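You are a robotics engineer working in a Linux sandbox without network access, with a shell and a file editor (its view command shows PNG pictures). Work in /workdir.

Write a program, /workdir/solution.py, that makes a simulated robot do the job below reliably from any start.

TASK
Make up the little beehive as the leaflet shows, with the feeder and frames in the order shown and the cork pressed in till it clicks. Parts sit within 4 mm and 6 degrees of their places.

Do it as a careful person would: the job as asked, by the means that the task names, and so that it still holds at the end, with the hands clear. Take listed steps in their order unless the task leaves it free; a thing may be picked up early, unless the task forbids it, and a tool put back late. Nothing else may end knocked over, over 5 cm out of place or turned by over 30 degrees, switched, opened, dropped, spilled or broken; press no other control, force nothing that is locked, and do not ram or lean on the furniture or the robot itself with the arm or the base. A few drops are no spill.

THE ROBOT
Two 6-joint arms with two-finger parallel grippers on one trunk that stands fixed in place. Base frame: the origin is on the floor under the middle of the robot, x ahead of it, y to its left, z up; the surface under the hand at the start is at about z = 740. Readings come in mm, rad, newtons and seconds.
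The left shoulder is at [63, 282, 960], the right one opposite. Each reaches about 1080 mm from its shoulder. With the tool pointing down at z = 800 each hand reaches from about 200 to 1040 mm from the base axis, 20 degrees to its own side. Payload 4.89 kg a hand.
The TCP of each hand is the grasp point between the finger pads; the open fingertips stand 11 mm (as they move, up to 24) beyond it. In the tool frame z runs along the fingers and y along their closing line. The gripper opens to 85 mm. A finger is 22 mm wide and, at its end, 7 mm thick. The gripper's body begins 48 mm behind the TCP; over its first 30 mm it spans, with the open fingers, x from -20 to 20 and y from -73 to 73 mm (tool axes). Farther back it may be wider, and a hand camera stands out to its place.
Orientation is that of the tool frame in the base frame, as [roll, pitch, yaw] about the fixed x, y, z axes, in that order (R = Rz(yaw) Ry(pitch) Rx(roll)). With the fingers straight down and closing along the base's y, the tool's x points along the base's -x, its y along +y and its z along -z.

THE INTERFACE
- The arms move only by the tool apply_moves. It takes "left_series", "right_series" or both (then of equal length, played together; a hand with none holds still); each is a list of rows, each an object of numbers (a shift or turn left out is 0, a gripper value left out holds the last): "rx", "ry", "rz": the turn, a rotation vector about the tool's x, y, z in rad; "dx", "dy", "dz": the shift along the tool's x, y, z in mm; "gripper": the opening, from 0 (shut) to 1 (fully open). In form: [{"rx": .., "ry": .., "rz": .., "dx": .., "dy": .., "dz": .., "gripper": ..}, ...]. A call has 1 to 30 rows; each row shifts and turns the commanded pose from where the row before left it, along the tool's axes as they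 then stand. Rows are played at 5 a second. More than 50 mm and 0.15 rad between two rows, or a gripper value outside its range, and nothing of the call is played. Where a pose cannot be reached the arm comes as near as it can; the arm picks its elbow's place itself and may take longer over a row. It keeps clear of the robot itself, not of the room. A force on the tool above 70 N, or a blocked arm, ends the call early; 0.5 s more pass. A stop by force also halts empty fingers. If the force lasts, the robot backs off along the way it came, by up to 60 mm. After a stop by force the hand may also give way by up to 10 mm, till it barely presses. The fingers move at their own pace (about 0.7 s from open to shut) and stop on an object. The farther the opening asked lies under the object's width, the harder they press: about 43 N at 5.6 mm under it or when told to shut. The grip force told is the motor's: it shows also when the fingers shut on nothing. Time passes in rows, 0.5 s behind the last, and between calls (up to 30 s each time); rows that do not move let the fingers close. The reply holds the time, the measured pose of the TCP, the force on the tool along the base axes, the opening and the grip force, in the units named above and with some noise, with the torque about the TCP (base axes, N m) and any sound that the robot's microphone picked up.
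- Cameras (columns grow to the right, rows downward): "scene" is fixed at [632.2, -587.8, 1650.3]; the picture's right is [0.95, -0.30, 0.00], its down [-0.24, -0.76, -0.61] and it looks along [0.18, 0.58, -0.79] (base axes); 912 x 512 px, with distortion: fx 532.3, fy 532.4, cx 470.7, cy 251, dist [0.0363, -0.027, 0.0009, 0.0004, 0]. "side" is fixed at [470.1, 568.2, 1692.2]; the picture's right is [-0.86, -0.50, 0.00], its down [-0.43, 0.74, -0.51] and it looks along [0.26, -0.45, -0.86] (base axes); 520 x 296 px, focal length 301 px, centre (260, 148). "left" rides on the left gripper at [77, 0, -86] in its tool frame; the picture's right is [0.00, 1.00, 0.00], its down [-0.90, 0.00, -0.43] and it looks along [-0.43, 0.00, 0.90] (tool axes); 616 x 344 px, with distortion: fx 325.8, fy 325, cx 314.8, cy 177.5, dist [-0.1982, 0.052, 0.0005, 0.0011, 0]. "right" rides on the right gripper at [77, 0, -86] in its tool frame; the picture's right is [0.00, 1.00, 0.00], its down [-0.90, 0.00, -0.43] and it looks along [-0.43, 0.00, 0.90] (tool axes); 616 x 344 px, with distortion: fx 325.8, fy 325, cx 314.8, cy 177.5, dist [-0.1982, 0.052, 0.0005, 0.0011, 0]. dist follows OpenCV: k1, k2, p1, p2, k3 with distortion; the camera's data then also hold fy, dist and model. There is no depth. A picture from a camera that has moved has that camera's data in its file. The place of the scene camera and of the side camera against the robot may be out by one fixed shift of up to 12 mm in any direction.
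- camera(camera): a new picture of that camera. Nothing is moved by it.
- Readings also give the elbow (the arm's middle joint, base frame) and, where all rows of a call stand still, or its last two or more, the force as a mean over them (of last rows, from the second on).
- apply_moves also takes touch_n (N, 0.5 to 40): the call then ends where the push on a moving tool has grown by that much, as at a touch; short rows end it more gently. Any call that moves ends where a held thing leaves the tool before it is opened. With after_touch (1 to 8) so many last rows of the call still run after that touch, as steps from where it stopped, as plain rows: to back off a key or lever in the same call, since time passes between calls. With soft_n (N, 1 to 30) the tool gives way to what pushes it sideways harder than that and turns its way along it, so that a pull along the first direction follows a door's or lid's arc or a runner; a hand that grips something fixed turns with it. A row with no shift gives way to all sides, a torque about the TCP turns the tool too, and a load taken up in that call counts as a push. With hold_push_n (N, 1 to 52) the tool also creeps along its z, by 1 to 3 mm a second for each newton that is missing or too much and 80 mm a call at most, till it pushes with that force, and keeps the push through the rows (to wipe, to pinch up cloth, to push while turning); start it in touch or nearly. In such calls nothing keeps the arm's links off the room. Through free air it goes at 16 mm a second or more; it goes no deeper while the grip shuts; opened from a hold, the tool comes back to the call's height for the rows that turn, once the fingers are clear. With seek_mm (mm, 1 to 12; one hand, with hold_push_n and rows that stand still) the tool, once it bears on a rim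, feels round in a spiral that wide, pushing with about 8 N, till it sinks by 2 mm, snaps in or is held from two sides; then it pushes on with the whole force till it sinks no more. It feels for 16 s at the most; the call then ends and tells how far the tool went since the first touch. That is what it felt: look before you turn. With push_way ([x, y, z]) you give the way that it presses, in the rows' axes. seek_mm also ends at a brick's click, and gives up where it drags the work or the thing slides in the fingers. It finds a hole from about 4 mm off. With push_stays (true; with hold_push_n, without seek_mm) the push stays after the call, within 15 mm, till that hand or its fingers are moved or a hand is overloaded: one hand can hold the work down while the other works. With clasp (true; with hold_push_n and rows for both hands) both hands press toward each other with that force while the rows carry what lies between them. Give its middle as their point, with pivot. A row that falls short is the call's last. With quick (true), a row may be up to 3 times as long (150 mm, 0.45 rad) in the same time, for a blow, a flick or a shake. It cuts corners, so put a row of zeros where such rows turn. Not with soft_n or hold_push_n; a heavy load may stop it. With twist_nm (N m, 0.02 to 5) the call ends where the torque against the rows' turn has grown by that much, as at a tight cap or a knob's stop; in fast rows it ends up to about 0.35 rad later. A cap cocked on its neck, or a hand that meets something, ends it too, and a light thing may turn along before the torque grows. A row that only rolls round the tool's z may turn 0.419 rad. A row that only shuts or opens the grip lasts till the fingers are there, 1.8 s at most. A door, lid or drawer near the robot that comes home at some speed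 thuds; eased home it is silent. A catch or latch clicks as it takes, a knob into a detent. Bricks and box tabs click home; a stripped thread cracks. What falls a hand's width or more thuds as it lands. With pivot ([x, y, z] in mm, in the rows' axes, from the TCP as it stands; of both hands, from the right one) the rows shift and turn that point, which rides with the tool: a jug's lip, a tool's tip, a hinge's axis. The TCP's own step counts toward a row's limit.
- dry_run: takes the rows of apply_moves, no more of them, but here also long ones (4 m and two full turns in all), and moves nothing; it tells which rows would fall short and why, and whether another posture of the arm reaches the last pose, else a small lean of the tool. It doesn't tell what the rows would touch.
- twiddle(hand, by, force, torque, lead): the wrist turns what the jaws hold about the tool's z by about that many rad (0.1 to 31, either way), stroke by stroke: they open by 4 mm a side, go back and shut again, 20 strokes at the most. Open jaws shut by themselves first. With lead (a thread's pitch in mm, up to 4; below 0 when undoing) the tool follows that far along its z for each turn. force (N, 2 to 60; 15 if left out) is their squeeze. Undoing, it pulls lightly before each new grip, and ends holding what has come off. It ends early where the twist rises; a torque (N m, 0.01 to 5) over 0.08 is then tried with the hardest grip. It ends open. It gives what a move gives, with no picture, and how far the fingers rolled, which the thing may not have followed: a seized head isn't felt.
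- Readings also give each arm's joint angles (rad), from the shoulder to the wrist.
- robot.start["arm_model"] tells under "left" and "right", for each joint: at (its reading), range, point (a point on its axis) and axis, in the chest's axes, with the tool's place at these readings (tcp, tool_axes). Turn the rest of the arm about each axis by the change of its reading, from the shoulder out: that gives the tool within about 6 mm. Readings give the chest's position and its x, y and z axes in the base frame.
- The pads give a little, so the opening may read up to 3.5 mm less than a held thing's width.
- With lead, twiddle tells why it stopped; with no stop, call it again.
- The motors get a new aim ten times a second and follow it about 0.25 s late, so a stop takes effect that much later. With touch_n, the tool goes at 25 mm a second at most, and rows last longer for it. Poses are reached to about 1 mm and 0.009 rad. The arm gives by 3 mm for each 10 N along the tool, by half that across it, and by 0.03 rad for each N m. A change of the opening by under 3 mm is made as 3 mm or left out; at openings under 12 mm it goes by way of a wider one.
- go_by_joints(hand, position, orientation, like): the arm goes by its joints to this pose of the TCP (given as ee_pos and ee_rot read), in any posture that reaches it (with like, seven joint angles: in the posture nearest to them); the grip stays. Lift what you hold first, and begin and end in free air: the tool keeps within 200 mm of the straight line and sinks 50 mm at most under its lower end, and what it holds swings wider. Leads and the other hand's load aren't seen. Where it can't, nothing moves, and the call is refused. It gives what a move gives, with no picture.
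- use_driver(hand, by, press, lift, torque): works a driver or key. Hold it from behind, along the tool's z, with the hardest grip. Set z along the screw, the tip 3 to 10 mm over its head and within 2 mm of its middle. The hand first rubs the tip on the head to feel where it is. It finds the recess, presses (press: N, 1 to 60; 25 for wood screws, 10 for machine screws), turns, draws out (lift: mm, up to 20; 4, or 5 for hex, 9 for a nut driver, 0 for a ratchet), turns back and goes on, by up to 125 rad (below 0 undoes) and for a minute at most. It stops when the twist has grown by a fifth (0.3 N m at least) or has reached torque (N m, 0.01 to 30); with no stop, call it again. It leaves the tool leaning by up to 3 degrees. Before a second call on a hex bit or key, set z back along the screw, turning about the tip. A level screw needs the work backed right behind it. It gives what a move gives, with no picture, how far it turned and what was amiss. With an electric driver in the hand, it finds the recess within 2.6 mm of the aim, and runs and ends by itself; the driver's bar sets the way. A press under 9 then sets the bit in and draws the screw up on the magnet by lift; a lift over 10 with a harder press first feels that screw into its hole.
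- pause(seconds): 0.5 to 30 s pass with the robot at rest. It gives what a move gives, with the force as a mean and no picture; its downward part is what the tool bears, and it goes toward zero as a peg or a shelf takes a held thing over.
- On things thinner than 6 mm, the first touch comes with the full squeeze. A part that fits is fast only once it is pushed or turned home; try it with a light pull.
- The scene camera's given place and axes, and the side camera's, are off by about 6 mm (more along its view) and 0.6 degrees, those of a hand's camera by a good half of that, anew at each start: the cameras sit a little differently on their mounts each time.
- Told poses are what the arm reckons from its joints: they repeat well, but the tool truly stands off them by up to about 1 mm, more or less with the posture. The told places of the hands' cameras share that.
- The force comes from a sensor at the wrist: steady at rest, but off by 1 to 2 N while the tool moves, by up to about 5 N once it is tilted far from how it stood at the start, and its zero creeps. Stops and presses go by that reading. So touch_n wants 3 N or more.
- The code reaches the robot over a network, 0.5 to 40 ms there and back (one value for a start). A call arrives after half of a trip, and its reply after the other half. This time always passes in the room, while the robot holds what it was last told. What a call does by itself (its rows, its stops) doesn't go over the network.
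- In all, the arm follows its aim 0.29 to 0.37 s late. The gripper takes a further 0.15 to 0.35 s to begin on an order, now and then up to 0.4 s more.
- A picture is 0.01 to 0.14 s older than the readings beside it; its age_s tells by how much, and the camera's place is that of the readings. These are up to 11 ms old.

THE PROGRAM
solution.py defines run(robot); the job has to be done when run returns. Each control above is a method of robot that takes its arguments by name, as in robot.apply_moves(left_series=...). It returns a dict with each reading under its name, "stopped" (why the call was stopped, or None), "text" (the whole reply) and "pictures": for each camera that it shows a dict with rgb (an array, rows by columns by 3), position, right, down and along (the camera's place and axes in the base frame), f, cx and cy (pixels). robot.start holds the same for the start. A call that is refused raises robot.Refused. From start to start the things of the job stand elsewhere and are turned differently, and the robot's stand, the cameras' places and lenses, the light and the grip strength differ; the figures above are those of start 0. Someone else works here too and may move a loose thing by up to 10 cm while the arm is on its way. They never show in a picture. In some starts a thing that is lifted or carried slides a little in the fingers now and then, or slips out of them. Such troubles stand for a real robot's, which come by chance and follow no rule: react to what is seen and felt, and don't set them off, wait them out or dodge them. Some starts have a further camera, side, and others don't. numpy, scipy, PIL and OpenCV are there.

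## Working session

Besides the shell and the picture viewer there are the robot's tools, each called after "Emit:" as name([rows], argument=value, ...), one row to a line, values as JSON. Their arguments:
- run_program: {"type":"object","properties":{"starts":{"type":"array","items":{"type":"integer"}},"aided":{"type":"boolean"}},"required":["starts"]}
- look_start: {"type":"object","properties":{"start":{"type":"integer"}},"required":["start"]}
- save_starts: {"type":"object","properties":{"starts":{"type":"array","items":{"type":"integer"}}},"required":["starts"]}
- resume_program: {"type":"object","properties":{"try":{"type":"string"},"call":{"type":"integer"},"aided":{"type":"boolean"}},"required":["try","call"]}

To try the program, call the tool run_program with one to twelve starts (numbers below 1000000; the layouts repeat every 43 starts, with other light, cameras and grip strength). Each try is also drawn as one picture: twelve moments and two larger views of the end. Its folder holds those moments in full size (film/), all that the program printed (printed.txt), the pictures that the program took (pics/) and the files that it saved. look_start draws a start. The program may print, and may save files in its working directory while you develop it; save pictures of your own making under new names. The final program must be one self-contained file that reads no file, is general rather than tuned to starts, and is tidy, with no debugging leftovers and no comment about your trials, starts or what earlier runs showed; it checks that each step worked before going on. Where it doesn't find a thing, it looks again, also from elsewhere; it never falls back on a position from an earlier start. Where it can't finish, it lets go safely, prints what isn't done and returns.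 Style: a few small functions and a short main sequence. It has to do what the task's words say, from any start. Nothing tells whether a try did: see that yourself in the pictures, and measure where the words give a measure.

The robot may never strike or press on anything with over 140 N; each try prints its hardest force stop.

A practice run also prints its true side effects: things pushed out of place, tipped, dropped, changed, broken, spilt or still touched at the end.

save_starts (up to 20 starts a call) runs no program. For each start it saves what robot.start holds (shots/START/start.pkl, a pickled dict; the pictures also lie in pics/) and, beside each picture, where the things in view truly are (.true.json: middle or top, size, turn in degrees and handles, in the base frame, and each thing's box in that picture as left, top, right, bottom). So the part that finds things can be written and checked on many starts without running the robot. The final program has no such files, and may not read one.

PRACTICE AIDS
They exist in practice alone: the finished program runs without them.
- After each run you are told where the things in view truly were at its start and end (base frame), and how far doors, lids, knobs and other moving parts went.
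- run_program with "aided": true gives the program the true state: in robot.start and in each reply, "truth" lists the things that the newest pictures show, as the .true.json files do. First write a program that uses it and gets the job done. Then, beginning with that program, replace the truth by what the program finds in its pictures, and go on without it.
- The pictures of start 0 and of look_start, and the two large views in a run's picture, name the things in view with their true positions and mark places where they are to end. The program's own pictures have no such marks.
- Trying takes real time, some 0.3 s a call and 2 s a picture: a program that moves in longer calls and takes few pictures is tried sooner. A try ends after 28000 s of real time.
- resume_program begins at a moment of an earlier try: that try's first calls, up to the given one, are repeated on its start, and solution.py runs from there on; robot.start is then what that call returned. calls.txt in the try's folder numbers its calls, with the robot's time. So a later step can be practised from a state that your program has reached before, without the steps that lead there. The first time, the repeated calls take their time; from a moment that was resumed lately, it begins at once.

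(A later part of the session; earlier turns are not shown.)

View /workdir/pics/b.png

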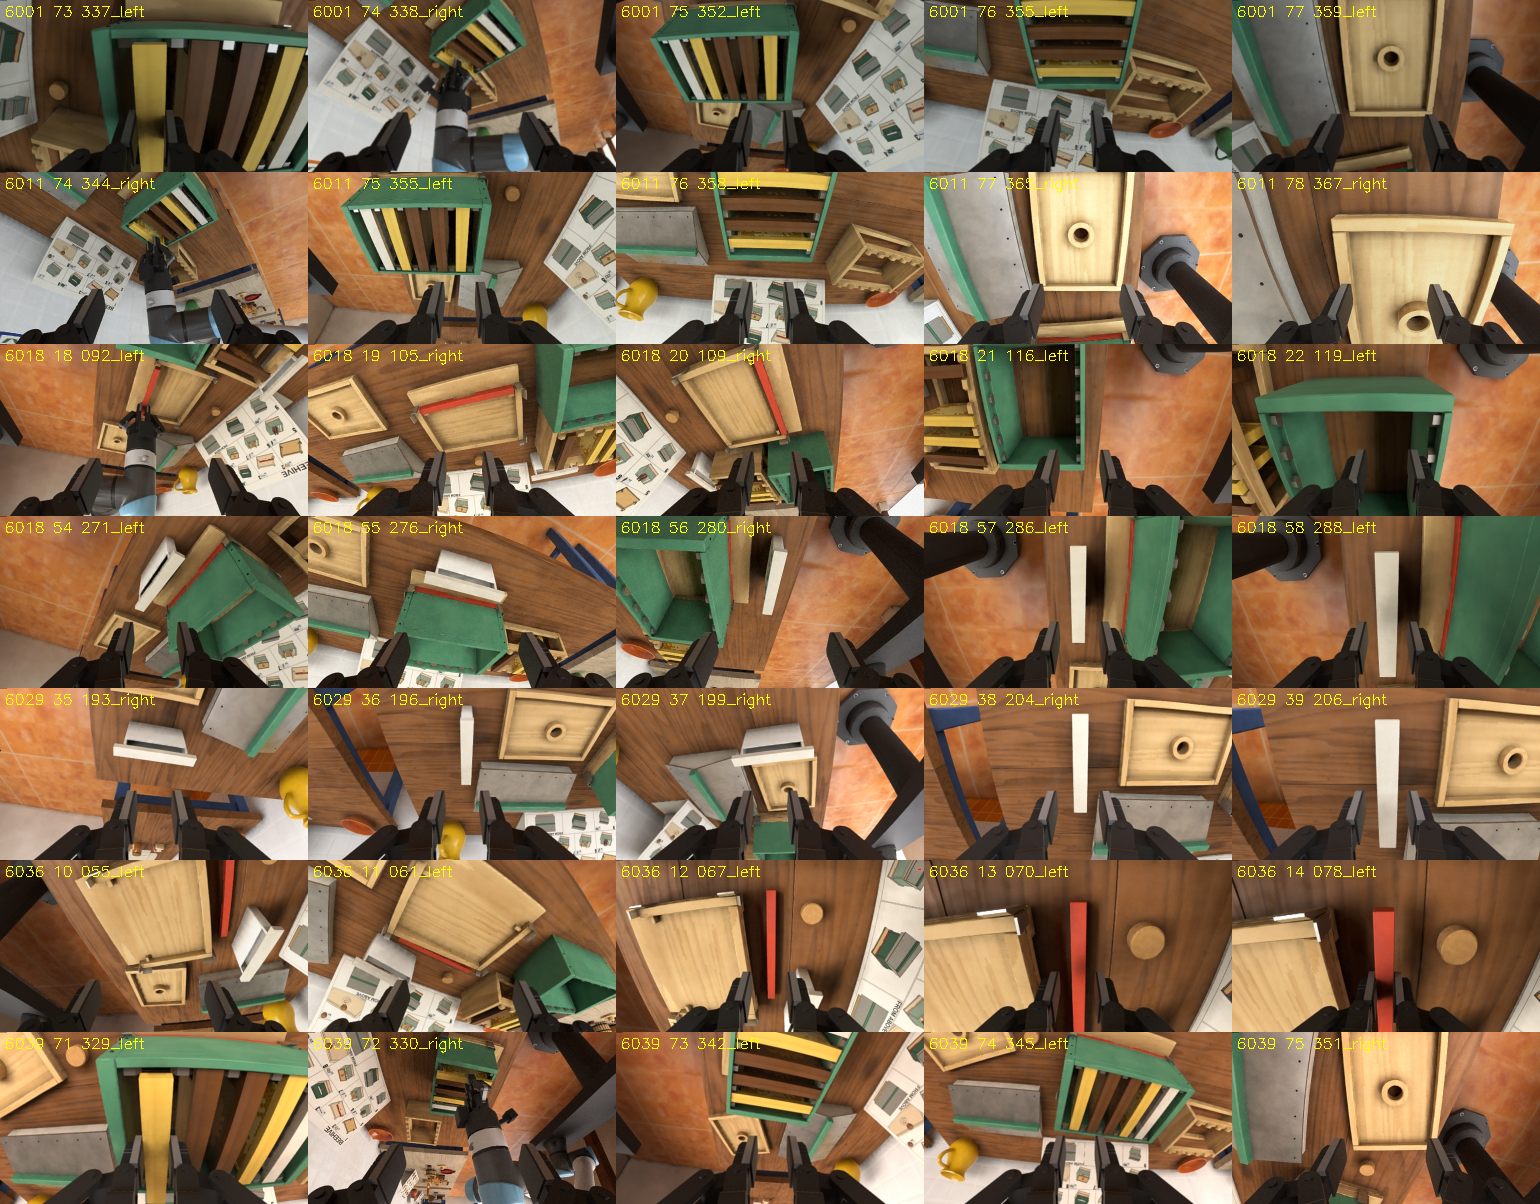

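View /workdir/pics/a.png

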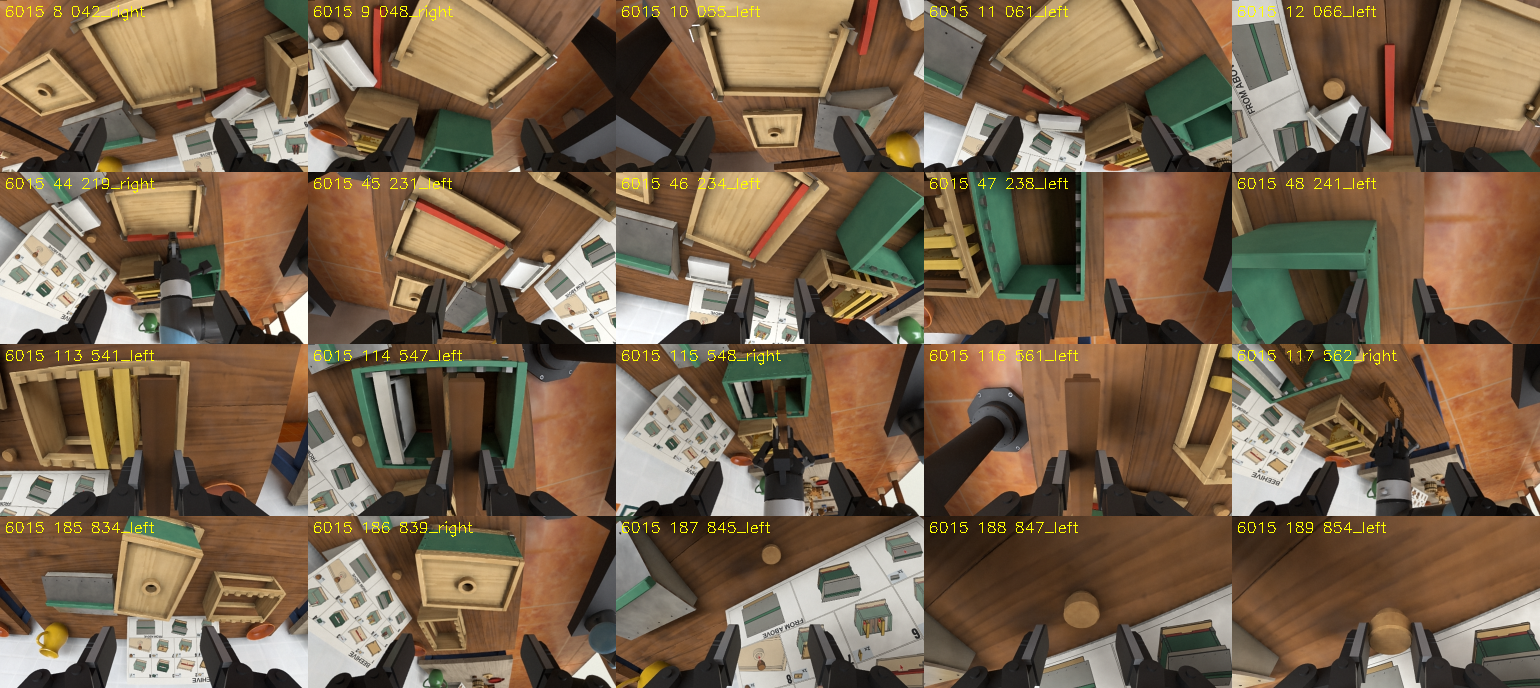

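```bash
cd /workdir && cat > t59.py <<'E'
import sys,glob,cv2,numpy as np
rows=[]
for a in sys.argv[1:]:
    run,ks=a.split(':')
    P=sorted((p for p in glob.glob(f'runs/035_start{run}/pics/*.png') if '/000_' not in p),key=lambda p:int(p.split('/')[-1].split('_')[0])); row=[]
    for k in map(int,ks.split(',')):
        im=cv2.resize(cv2.imread(P[k]),None,fx=.5,fy=.5,interpolation=cv2.INTER_AREA); cv2.putText(im,f'{run} {k} '+P[k].split('/')[-1][:-4],(4,16),0,.5,(0,255,255),1); row.append(im)
    rows.append(np.hstack(row))
cv2.imwrite('pics/a.png',np.vstack(rows))
E
python t59.py 6036:17,18,24,29,30 6015:192,193,199,204,205 6018:61,62,68,73,74 6029:42,47,49,54,55 6015:15,16,22,27,28 6015:120,121,127,132,133; sed -n 262,285p runs/035_start6018/calls.txt | tr '\n' '|'; echo; sed -n 190,205p runs/035_start6029/calls.txt | tr '\n' '|'
```

```text
262 474.5 s dry_run|263 477.4 s apply_moves|264 477.4 s camera|265 477.4 s dry_run|266 480.1 s apply_moves|267 480.1 s camera|268 480.1 s dry_run|269 482.9 s apply_moves|270 482.9 s camera|271 483.0 s dry_run|272 485.2 s apply_moves|273 485.2 s camera|274 485.3 s dry_run|275 489.9 s apply_moves|276 489.9 s dry_run|277 492.8 s apply_moves|278 492.8 s camera|279 492.9 s dry_run|280 495.5 s apply_moves|281 495.5 s camera|282 495.5 s dry_run|283 498.4 s apply_moves|284 498.4 s camera|285 498.4 s dry_run|
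190 340.8 s camera|191 340.8 s dry_run|192 343.8 s apply_moves|193 343.9 s camera|194 343.9 s dry_run|195 345.9 s apply_moves|196 345.9 s camera|197 346.0 s dry_run|198 350.2 s apply_moves|199 350.2 s dry_run|200 352.7 s apply_moves|201 352.7 s camera|202 352.7 s dry_run|203 355.5 s apply_moves|204 355.6 s camera|205 355.6 s dry_run|
```

View /workdir/pics/a.png

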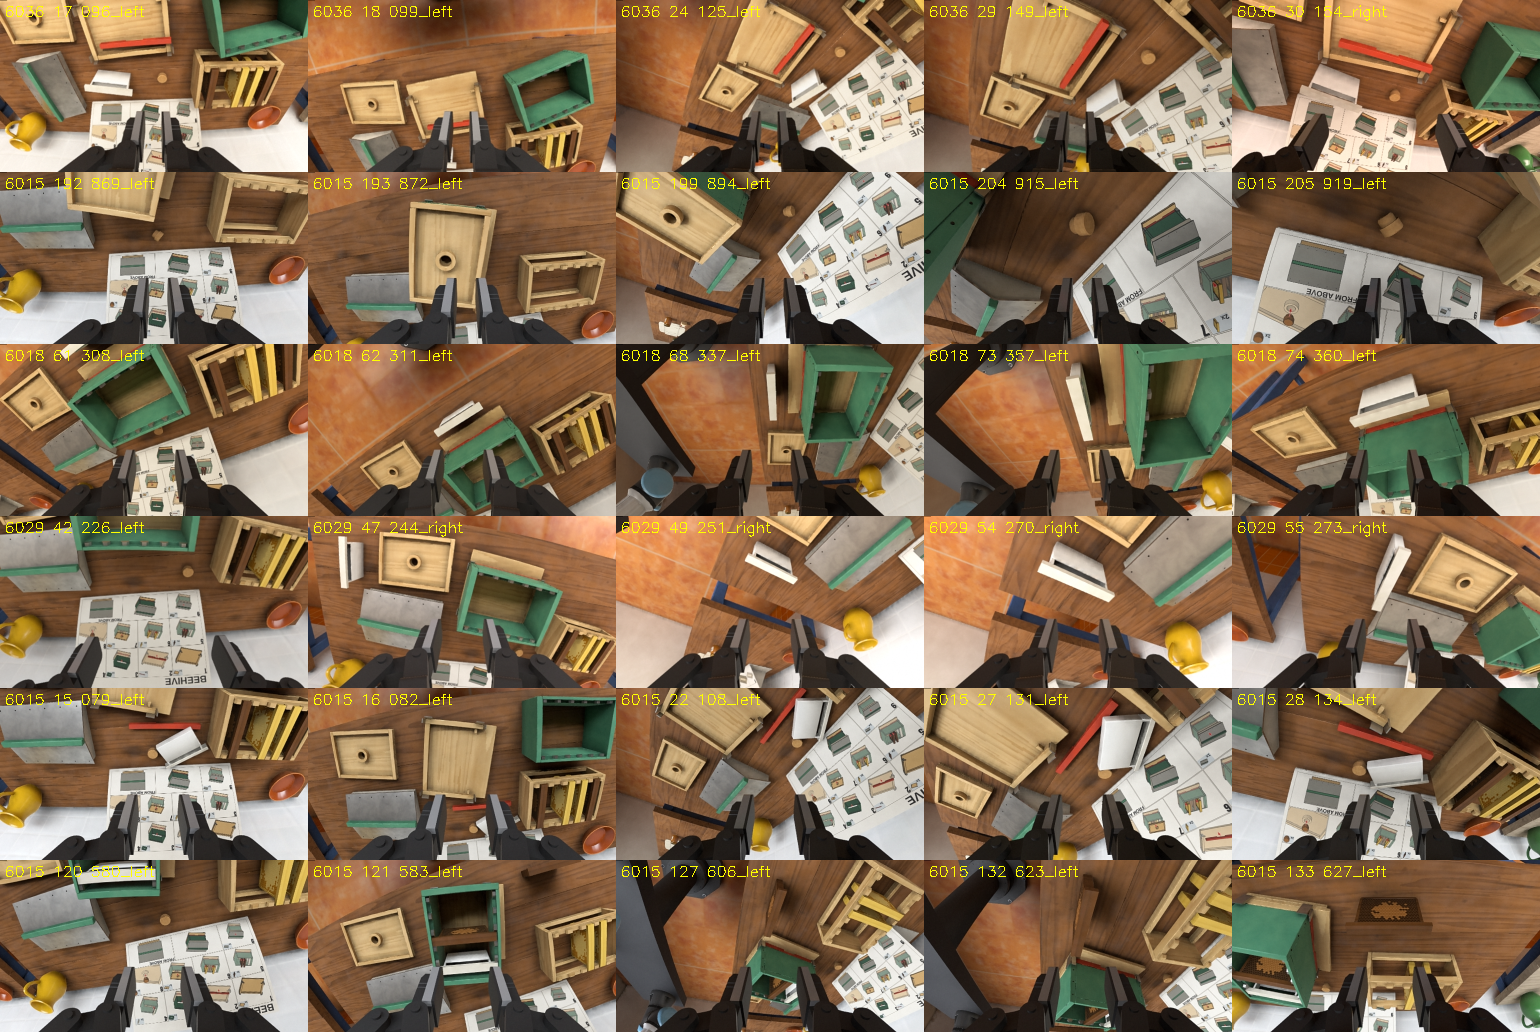

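```bash
cd /workdir; sed -n 240,262p runs/035_start6018/calls.txt | tr '\n' '|'; echo; echo; sed -n 165,190p runs/035_start6029/calls.txt | tr '\n' '|'; echo; grep -n camera runs/035_start6029/calls.txt | sed -n 36,42p; grep -n camera runs/035_start6018/calls.txt | sed -n 55,61p;  grep -n camera runs/035_start6015/calls.txt | sed -n 114,120p
```

```text
240 433.4 s camera|241 433.4 s dry_run|242 438.5 s apply_moves|243 438.5 s camera|244 439.7 s dry_run|245 445.4 s apply_moves|246 446.9 s apply_moves|247 447.0 s dry_run|248 452.0 s apply_moves|249 452.0 s camera|250 456.0 s apply_moves|251 456.0 s camera|252 457.4 s apply_moves|253 458.7 s apply_moves|254 460.0 s apply_moves|255 462.4 s apply_moves|256 463.9 s apply_moves|257 465.3 s apply_moves|258 466.5 s apply_moves|259 469.0 s apply_moves|260 469.0 s dry_run|261 474.5 s apply_moves|262 474.5 s dry_run|

165 303.6 s camera|166 303.7 s dry_run|167 308.7 s apply_moves|168 308.7 s camera|169 310.6 s apply_moves|170 310.6 s dry_run|171 315.5 s apply_moves|172 315.5 s camera|173 319.5 s apply_moves|174 319.5 s camera|175 320.9 s apply_moves|176 322.1 s apply_moves|177 323.3 s apply_moves|178 325.7 s apply_moves|179 326.9 s apply_moves|180 328.2 s apply_moves|181 329.6 s apply_moves|182 332.0 s apply_moves|183 332.0 s dry_run|184 335.4 s apply_moves|185 335.5 s dry_run|186 337.9 s apply_moves|187 337.9 s camera|188 337.9 s dry_run|189 340.8 s apply_moves|190 340.8 s camera|
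162:162 298.5 s camera
165:165 303.6 s camera
168:168 308.7 s camera
172:172 315.5 s camera
174:174 319.5 s camera
187:187 337.9 s camera
190:190 340.8 s camera
235:235 424.1 s camera
240:240 433.4 s camera
243:243 438.5 s camera
249:249 452.0 s camera
251:251 456.0 s camera
264:264 477.4 s camera
267:267 480.1 s camera
492:492 881.6 s camera
498:498 894.0 s camera
499:499 894.0 s camera
511:511 920.4 s camera
512:512 920.5 s camera
524:524 943.2 s camera
527:527 945.9 s camera
```

```bash
cd /workdir && cat > solution.py <<'E'
def run(robot):
    s = robot.start
    print(s["text"][:900])
    r = robot.pause(seconds=1)
    print({k: r[k] for k in r if "opening" in k or "finger" in k})
    for c in ("left", "right", "scene"):
        robot.camera(camera=c)
E
```

```text
(no output)
```

Emit:
resume_program(try="035_start6029", call=179, aided=true)

```text
start 6029: the program ran to its end; ended at 329 s after 4 calls; force stops 0; side effects: wh feeder is still touched; picture: runs/036_start6029/film.png
truly, at the start (base frame, mm): hive floor middle [634.0, 51.0, 766.0], turned -95.0 degrees; entrance bar middle [789.0, 79.0, 748.0], turned -92.0 degrees; hive body middle [590.0, 374.0, 797.0], turned -90.0 degrees; frame feeder middle [859.0, -4.0, 751.0], turned 169.0 degrees; honey frame middle [795.0, 426.0, 800.0], turned -98.0 degrees; brood frame middle [802.0, 470.0, 800.0], turned -98.0 degrees; brood frame middle [777.0, 296.0, 800.0], turned -98.0 degrees; honey frame middle [789.0, 383.0, 800.0], turned -98.0 degrees; crown board middle [580.0, -230.0, 751.0], turned -90.0 degrees; hive roof middle [788.0, -263.0, 782.0], turned -93.0 degrees; cork stopper middle [858.0, 174.0, 753.0], turned -23.0 degrees; frame holder middle [789.0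, 383.0, 793.0], turned -98.0 degrees
truly, at the end (base frame, mm): hive floor middle [634.0, 51.0, 766.0], turned -95.0 degrees; entrance bar middle [575.0, 56.0, 772.0], turned -95.0 degrees; hive body middle [651.0, 49.0, 837.0], turned -95.0 degrees; frame feeder middle [594.0, -424.0, 788.0], turned -90.0 degrees; honey frame middle [795.0, 426.0, 800.0], turned -98.0 degrees; brood frame middle [802.0, 470.0, 800.0], turned -98.0 degrees; brood frame middle [777.0, 296.0, 800.0], turned -98.0 degrees; honey frame middle [789.0, 383.0, 800.0], turned -98.0 degrees; crown board middle [580.0, -230.0, 751.0], turned -90.0 degrees; hive roof middle [788.0, -263.0, 782.0], turned -93.0 degrees; cork stopper middle [858.0, 174.0, 753.0], turned -23.0 degrees
t: 326.9
left_ee_pos: [380.8, 540.2, 1120.0]
left_ee_rot: [3.14, 0.002, 3.136]
left_ft_force: [-0.3, -0.2, -0.1]
left_mean force: [-0.42, -0.14, -0.24]
left_torque: [0.02, -0.04, 0.0]
left_opening: 85.2
left_finger_force: 0.0
left_joint angles: [-0.759, -0.429, 0.0, 1.962, 1.534, 1.571, -0.764]
left_elbow: [-63.9, 293.0, 1346.0]
right_ee_pos: [580.7, -424.1, 848.5]
right_ee_rot: [-3.14, 0.0, 3.14]
right_ft_force: [0.9, -0.4, 0.7]
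right_mean force: [0.73, -0.23, 0.79]
right_torque: [0.04, 0.12, 0.02]
right_opening: 19.9
right_finger_force: 34.4
right_joint angles: [-0.267, 0.297, 0.0, 2.054, 2.353, 1.573, -0.267]
right_elbow: [182.1, -446.0, 1366.0]
right joints allow a turn about the tool's z of: [3.316, -2.793]
chest position: [0.1, -0.1, 960.0]
chest axes: [[1.0, 0.0, 0.0], [0.0, 1.0, 0.0], [0.0, 0.0, 1.0]]
{'left_opening': 85.2, 'left_finger_force': 0.0, 'right_opening': 19.9, 'right_finger_force': 34.7}
```

Emit:
resume_program(try="035_start6029", call=180, aided=true)

```text
start 6029: the program ran to its end; ended at 331 s after 4 calls; force stops 0; side effects: wh feeder is still touched; picture: runs/037_start6029/film.png
truly, at the start (base frame, mm): hive floor middle [634.0, 51.0, 766.0], turned -95.0 degrees; entrance bar middle [789.0, 79.0, 748.0], turned -92.0 degrees; hive body middle [590.0, 374.0, 797.0], turned -90.0 degrees; frame feeder middle [859.0, -4.0, 751.0], turned 169.0 degrees; honey frame middle [795.0, 426.0, 800.0], turned -98.0 degrees; brood frame middle [802.0, 470.0, 800.0], turned -98.0 degrees; brood frame middle [777.0, 296.0, 800.0], turned -98.0 degrees; honey frame middle [789.0, 383.0, 800.0], turned -98.0 degrees; crown board middle [580.0, -230.0, 751.0], turned -90.0 degrees; hive roof middle [788.0, -263.0, 782.0], turned -93.0 degrees; cork stopper middle [858.0, 174.0, 753.0], turned -23.0 degrees; frame holder middle [789.0, 383.0, 793.0], turned -98.0 degrees
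truly, at the end (base frame, mm): hive floor middle [634.0, 51.0, 766.0], turned -95.0 degrees; entrance bar middle [575.0, 56.0, 772.0], turned -95.0 degrees; hive body middle [651.0, 49.0, 837.0], turned -95.0 degrees; frame feeder middle [594.0, -424.0, 813.0], turned -90.0 degrees; honey frame middle [795.0, 426.0, 800.0], turned -98.0 degrees; brood frame middle [802.0, 470.0, 800.0], turned -98.0 degrees; brood frame middle [777.0, 296.0, 800.0], turned -98.0 degrees; honey frame middle [789.0, 383.0, 800.0], turned -98.0 degrees; crown board middle [580.0, -230.0, 751.0], turned -90.0 degrees; hive roof middle [788.0, -263.0, 782.0], turned -93.0 degrees; cork stopper middle [858.0, 174.0, 753.0], turned -23.0 degrees
t: 328.9
left_ee_pos: [380.8, 540.2, 1120.0]
left_ee_rot: [3.138, 0.002, 3.136]
left_ft_force: [-0.6, -0.3, -0.5]
left_mean force: [-0.44, -0.15, -0.28]
left_torque: [0.03, -0.09, 0.01]
left_opening: 85.2
left_finger_force: 0.0
left_joint angles: [-0.759, -0.429, 0.0, 1.962, 1.534, 1.571, -0.764]
left_elbow: [-63.9, 293.0, 1346.0]
right_ee_pos: [580.3, -424.1, 874.0]
right_ee_rot: [-3.14, 0.0, 3.14]
right_ft_force: [0.6, -0.3, -1.0]
right_mean force: [0.56, -0.09, -0.87]
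right_torque: [0.05, 0.11, 0.02]
right_opening: 19.9
right_finger_force: 34.4
right_joint angles: [-0.267, 0.251, 0.0, 2.03, 2.281, 1.573, -0.267]
right_elbow: [164.1, -441.0, 1372.0]
right joints allow a turn about the tool's z of: [3.316, -2.793]
chest position: [0.1, -0.1, 960.0]
chest axes: [[1.0, 0.0, 0.0], [0.0, 1.0, 0.0], [0.0, 0.0, 1.0]]
{'left_opening': 85.2, 'left_finger_force': 0.0, 'right_opening': 19.9, 'right_finger_force': 34.7}
```

```bash
cd /workdir && sed -n 1,215p src/g_plan.py
```

```text
# ---------------------------------------------------------------- grasps

class Grasp:
    """A pinch on a part. hold is the tool's pose in the part's frame; a rough one only serves to move it aside."""

    def __init__(self, hold, width, play, cost, rough):
        self.hold, self.width, self.cost, self.rough = hold, width, cost, rough
        self.openings = width + 2 * play, width + play + 2, width + 4

    def at(self, hold):
        """The same pinch after the part has shifted in the fingers."""
        moved = copy(self)
        moved.hold, moved.openings = hold, list(self.openings)
        return moved


def pinches(point, axes, width, play, shifts, leans, rolls=(0,), cost=0, rough=False):
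    """Pinches whose fingertips reach down to the point. axes is the tool's turn; shifts along its x have costs."""
    for flip, (shift, dearer), lean, roll in product((0, 180), shifts.items(), leans, rolls):
        back = 11 * abs(np.sin(np.radians(lean))) + (width / 2 + 8) * abs(np.sin(np.radians(roll)))
        hold = (shifted(axes, point) @ pose(rz=flip) @ pose((shift + lean / 14, 0, -back), rx=roll) @ pose(ry=lean)
                @ pose((0, 0, -fingertip(width))))
        yield Grasp(hold, width + round(abs(roll) / 6), play, cost + dearer + (lean / 20) ** 2 + abs(roll) / 3,
                    rough or roll != 0)


def both_ways(*angles):
    return [0, *angles, *(-a for a in angles)]


def rim_pinches(middle, axes, half, width, depth, cost):
    """Rough pinches on the four edges of a plate, whose half sizes are given along the x and z of axes."""
    for turn in range(0, 360, 90):
        (along, out), side = half[::-1] if turn % 180 else half, axes @ pose(ry=turn)
        shifts = {0: 0, along - 20: 1, 20 - along: 1}
        yield from pinches(middle + (depth - out) * side[:3, 2], side, width, 7, shifts, both_ways(15, 30, 45),
                           cost=cost, rough=True)


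def round_pinches(height, width, leans, **more):
    return [g for turn in range(0, 180, 15)
            for g in pinches((0, 0, height), pose(rz=turn) @ DOWN, width, 9, {0: 0}, leans, **more)]


def cork_pinches():
    """Across the head from above or from any side, and from end to end."""
    found = round_pinches(14.5, 32, both_ways(12, 24))
    for lean, depth in product(range(-165, 181, 15), (9, 4)):
        sides = [(pose(rz=turn) @ DOWN, 32, abs(lean) / 15) for turn in range(0, 180, 15)] + [(pose(rx=90), 26, 6)]
        for axes, width, cost in sides:
            axes = axes @ pose(ry=lean)
            found += pinches(CORK.middle + depth * axes[:3, 2], axes, width, 9, {0: 0}, [0],
                             cost=min(cost, 6) + 4 / depth, rough=True)
    return found


def bar_pinches():
    """From above; and from the other three sides, by which the bar can be turned over its end."""
    found = [*pinches((0, 0, 2.5), DOWN, 14, 8, {40: 0, 62: 1, 0: 3, -40: 3, -62: 4, 84: 4, -84: 5},
                      both_ways(8, 16, 24, 36, 48), both_ways(12, 20, 26))]
    for turn, width in ((90, 16), (180, 14), (270, 16)):
        side = pose(rx=turn) @ DOWN
        found += pinches(BAR.middle + 5 * side[:3, 2], side, width, 8, {40: 0, -40: 0, 70: 1, -70: 1},
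                         both_ways(16, 32, 48), both_ways(14, 24), cost=2, rough=True)
    return found


def frame_pinches():
    """By the top bar or another edge; where the frame lies flat, by a lug or through the feeder's window."""
    across, bar = pose(rz=90) @ DOWN, np.array([0, 0, -5])
    found = [*pinches((0, 0, -11), across, 20, 7, {14: 0, 0: 1, -14: 2, 34: 3, -34: 4}, both_ways(10, 20, 30, 40)),
             *rim_pinches((0, 0, -48), across, (60, 48), 20, 18, 5)]
    for roll in both_ways(16, 24, 32, 40, 48)[1:]:
        slant = across @ pose(rx=roll)
        found += pinches(bar + 9 * slant[:3, 2], slant, 22, 7, {0: 0, 30: 1, -30: 1}, both_ways(15, 30),
                         cost=4 + abs(roll) / 6, rough=True)
    for side in (1, -1):
        flat = pose(ry=-90 * side) @ pose(rz=90)
        found += pinches(bar + (-7.5 * side, 0, 0), flat, 10, 9, {73: 0, -73: 0}, both_ways(12, 24, 36),
                         both_ways(10, 20), rough=True)
        found += pinches(bar + (4 * side, 0, 0), flat, 10, 4, {0: 2, 30: 3, -30: 3}, [0], rough=True)
        found += pinches((5 * side, 0, -60.2), flat, 68, 4, {0: 2, 30: 3, -30: 3}, both_ways(10, 20), rough=True)
    return found


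def wall_pinches(x, y, z, width):
    """Rough pinches on the rims of four walls, which stand so far from the middle and span these heights."""
    return [g for turn, out, along in ((0, y, x), (90, x, y), (180, y, x), (270, x, y))
            for g in rim_pinches(apply(pose(rz=turn), (0, out, np.mean(z))), pose(rz=turn),
                                 (along - 20, np.ptp(z) / 2), width, 28, 4)]


GRASPS = {
    BAR: bar_pinches(),
    BODY: [*(g for y in (75, -75) for g in pinches((0, y, 83), DOWN, 14, 10, {0: 0}, both_ways(10, 20, 30))),
           *wall_pinches(110, 75, (0, 115), 14)],
    CROWN: [*round_pinches(8, 44, both_ways(12, 24)), *round_pinches(8, 44, (36, -36, 48, -48), rough=True),
            *rim_pinches((0, 0, 10), pose(rx=90), (117, 82), 20, 24, 4)],
    CORK: cork_pinches(),
    ROOF: [*pinches((0, 0, 67), DOWN, 18, 9, {0: 0}, both_ways(10, 20, 30)),
           *pinches((0, 0, 67), DOWN, 18, 9, {0: 0, 30: 3, -30: 3}, both_ways(15, 30, 45), cost=2, rough=True),
           *wall_pinches(125, 90.5, (0, 34), 6)],
    **dict.fromkeys(FRAMES, frame_pinches())}


@lru_cache(maxsize=None)
def openings(shape, grasp):
    """Those openings of a grasp at which the fingers stand clear of the part itself."""
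    itself = [Thing("", shape, np.eye(4))]
    return [w for w in grasp.openings if gap(gripper(w), grasp.hold, itself) > 0.8]


@lru_cache(maxsize=None)
def grasps_for(shape, stance):
    """The grasps with which a shape can be set on the table in the stance of this number, the handiest first."""
    T = stances(shape)[stance]
    return [g for g in sorted(GRASPS[shape], key=lambda g: g.cost) if apply(T @ g.hold, (0, 0, -267))[2] > TABLE + 56
            and lowest(gripper(g.width + 4), T @ g.hold) > TABLE + 0.5 and openings(shape, g)]


# ---------------------------------------------------------------- room and routes

BACK = pose((0, 0, -34))


def room(hand, T, opening, things):
    """How far the gripper and the arm keep from the table and the things; negative also out of reach."""
    shape = gripper(round(opening))
    if lowest(shape, T) < TABLE or not (posture := Posture(hand, T)).fine:
        return -1
    links = [thing.shape.nearest(apply(inv(thing.pose), posture.links), 90) for thing in things]
    least = min(min([posture.links[:, 2].min() - TABLE, *links]) - 55, lowest(shape, T) - TABLE)
    return min(least, gap(shape, T, things)) if least > 0 else least


def headway(shape, T, things):
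    """The straight move, upward if that can be, which brings a shape clear from this pose; None if it is pinned."""
    def clear(way):
        for far in range(8, 170, 8):
            space = gap(shape, shifted(T, far * way), things)
            if space < least:
                return None
            if far > 160 or far > 20 and space > 14 and all(
                    gap(shape, shifted(T, far * way + rise * UP), things) > 4 for rise in range(20, 170, 20)):
                return far * way

    own = [axis * np.sign(axis[2]) for axis in T[:3, :3].T if 0.3 < abs(axis[2]) < 0.99]
    slanted = [apply(pose(ry=slant, rz=turn), UP) for slant in (25, 50, 80) for turn in range(0, 360, 45)]
    least = min(-2.5, max(-5, gap(shape, T, things) - 0.5))
    return next((lift for way in (UP, *own, *slanted) if (lift := clear(way)) is not None), None)


class Site:
    """A pose where a part is to be taken or left, among the other things."""

    def __init__(self, shape, T, others):
        self.shape, self.pose, self.others, self.costs = shape, T, others, {}

    @cached_property
    def lift(self):
        return headway(self.shape, self.pose, self.others)

    def opening(self, hand, grasp):
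        """The opening with which the hand best comes here or leaves, and the room that it then has."""
        T = self.pose @ grasp.hold
        widths = openings(self.shape, grasp) if isinstance(grasp.openings, tuple) else grasp.openings
        options = [(w, min(room(hand, U, w, self.others) for U in (T, T @ BACK))) for w in widths]
        return max(options, key=lambda option: min(option[1], 2) + 0.01 * option[0], default=(0, -1))

    def cost(self, hand, grasp):
        """How awkward the grasp is here; infinite if there is no reach or no room for it."""
        if (hand, grasp) not in self.costs:
            T, cost = self.pose @ grasp.hold, np.inf
            if room(hand, T, grasp.width, self.others) > 0 and self.lift is not None:
                top, space = shifted(T, self.lift), self.opening(hand, grasp)[1]
                if space > 0 and min(room(hand, U, grasp.width, self.others) for U in (top, (T + top) / 2)) > 1:
                    cost = 4 / (space + 1) + 12 / Posture(hand, top).spare + Posture(hand, T).strain
            self.costs[hand, grasp] = cost
        return self.costs[hand, grasp]


def outline(shape, T):
    return cv2.convexHull(apply(T, shape.corners)[:, :2].astype(np.float32))[:, 0]


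def work_area(things):
    """The outline of the table that the parts take up, and of a strip at either side."""
    corners = np.vstack([outline(thing.shape, thing.pose) for thing in things if thing.shape is not LEAFLET])
    return cv2.convexHull(np.float32([*(corners + (0, 120)), *(corners - (0, 120))]))[:, 0]


def spare_sites(shape, stance, area, things):
    """Free places within the area of the table, the roomy ones near the robot first."""
    low = area.min(0) - 200
    free = np.zeros((np.ptp(area, axis=0)[::-1].astype(int) + 400) // 4, np.uint8)
    for corners, value in [(area, 1), *((outline(thing.shape, thing.pose), 0) for thing in things)]:
        cv2.fillConvexPoly(free, ((corners - low) / 4).round().astype(np.int32), value)
    space = 4 * cv2.distanceTransform(free, cv2.DIST_L2, 3).T
    spots = np.mgrid[50:len(space) - 50:6, 50:len(space.T) - 50:6].reshape(2, -1).T
    places = []
    for turn in range(0, 360, 15):
        cells = spots[:, None] + (apply(pose(rz=turn) @ stance, shape.points[::4])[:, :2] / 4).round().astype(int)
        for (x, y), least in zip(low + 4 * spots, space[cells[..., 0], cells[..., 1]].min(1)):
            if least > 14:
                places.append((x + abs(y) / 2 - 4 * min(least, 50), pose((x, y, 0), rz=turn) @ stance))
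    return [Site(shape, T, things) for _, T in sorted(places, key=lambda place: place[0])]


def climb(hand, T, height, inward):
    """Poses from T up by the height, drawn toward the shoulder by so much and as far as the reach demands."""
    poses, way, drawn = [T], unit((arm_base(hand) - T[:3, 3]) * (1, 1, 0)), 0
    for rise in np.linspace(0, height, 5)[1:] if height > 1 else ():
        while drawn < 250 and Posture(hand, shifted(T, rise * UP + drawn * way)).spare < 10:
```

Emit:
resume_program(try="035_start6018", call=257, aided=true)

```text
start 6018: the program ran to its end; ended at 467 s after 4 calls; force stops 0; side effects: none; picture: runs/038_start6018/film.png
truly, at the start (base frame, mm): hive floor middle [768.0, -25.0, 766.0], turned -88.0 degrees; entrance bar middle [601.0, -27.0, 748.0], turned 75.0 degrees; hive body middle [677.0, 248.0, 797.0], turned -88.0 degrees; frame feeder middle [1000.0, 189.0, 787.0], turned 4.0 degrees; honey frame middle [864.0, 315.0, 800.0], turned -90.0 degrees; brood frame middle [864.0, 359.0, 800.0], turned -90.0 degrees; brood frame middle [865.0, 183.0, 800.0], turned -90.0 degrees; honey frame middle [865.0, 271.0, 800.0], turned -90.0 degrees; crown board middle [669.0, -368.0, 751.0], turned -93.0 degrees; hive roof middle [910.0, -376.0, 782.0], turned -86.0 degrees; cork stopper middle [971.0, -41.0, 753.0], turned -117.0 degrees
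truly, at the end (base frame, mm): hive floor middle [768.0, -25.0, 766.0], turned -88.0 degrees; entrance bar middle [708.0, -27.0, 772.0], turned 92.0 degrees; hive body middle [785.0, -24.0, 837.0], turned -88.0 degrees; frame feeder middle [615.0, -34.0, 787.0], turned 1.0 degrees; honey frame middle [864.0, 315.0, 800.0], turned -90.0 degrees; brood frame middle [864.0, 359.0, 800.0], turned -90.0 degrees; brood frame middle [865.0, 183.0, 800.0], turned -90.0 degrees; honey frame middle [865.0, 271.0, 800.0], turned -90.0 degrees; crown board middle [669.0, -368.0, 751.0], turned -93.0 degrees; hive roof middle [910.0, -376.0, 782.0], turned -86.0 degrees; cork stopper middle [971.0, -41.0, 753.0], turned -117.0 degrees; frame holder middle [865.0, 271.0, 793.0], turned -90.0 degrees
t: 465.3
left_ee_pos: [615.8, -23.2, 871.5]
left_ee_rot: [3.131, -0.003, 1.576]
left_ft_force: [0.5, 0.6, -0.5]
left_torque: [-0.07, 0.07, 0.0]
left_opening: 0.0
left_finger_force: 31.1
left_joint angles: [0.487, 0.637, 0.0, 1.435, 2.08, 1.578, -1.079]
left_elbow: [280.1, 296.0, 1301.1]
right_ee_pos: [378.3, -539.6, 1119.8]
right_ee_rot: [-3.14, 0.002, 3.14]
right_ft_force: [-0.2, -0.4, 0.2]
right_torque: [0.07, -0.03, -0.02]
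right_opening: 85.2
right_finger_force: 0.0
right_joint angles: [-0.764, -0.436, 0.0, 1.965, 1.531, 1.571, -0.763]
right_elbow: [-64.9, -290.8, 1344.9]
left joints allow a turn about the tool's z of: [1.92, -4.014]
chest position: [-0.1, 0.1, 960.0]
chest axes: [[1.0, 0.0, 0.0], [0.0, 1.0, 0.0], [0.0, 0.0, 1.0]]
stopped in row 4 (left hand): the held thing left the tool; the commanded pose is now the measured one
{'left_opening': 0.0, 'left_finger_force': 30.7, 'right_opening': 85.2, 'right_finger_force': 0.1}
```

```bash
cd /workdir && cp final_v2.py solution.py && cmp solution.py runs/035_start6001/solution.py && echo restored; python -c "print(7009%43)"
```

```text
restored
0
```

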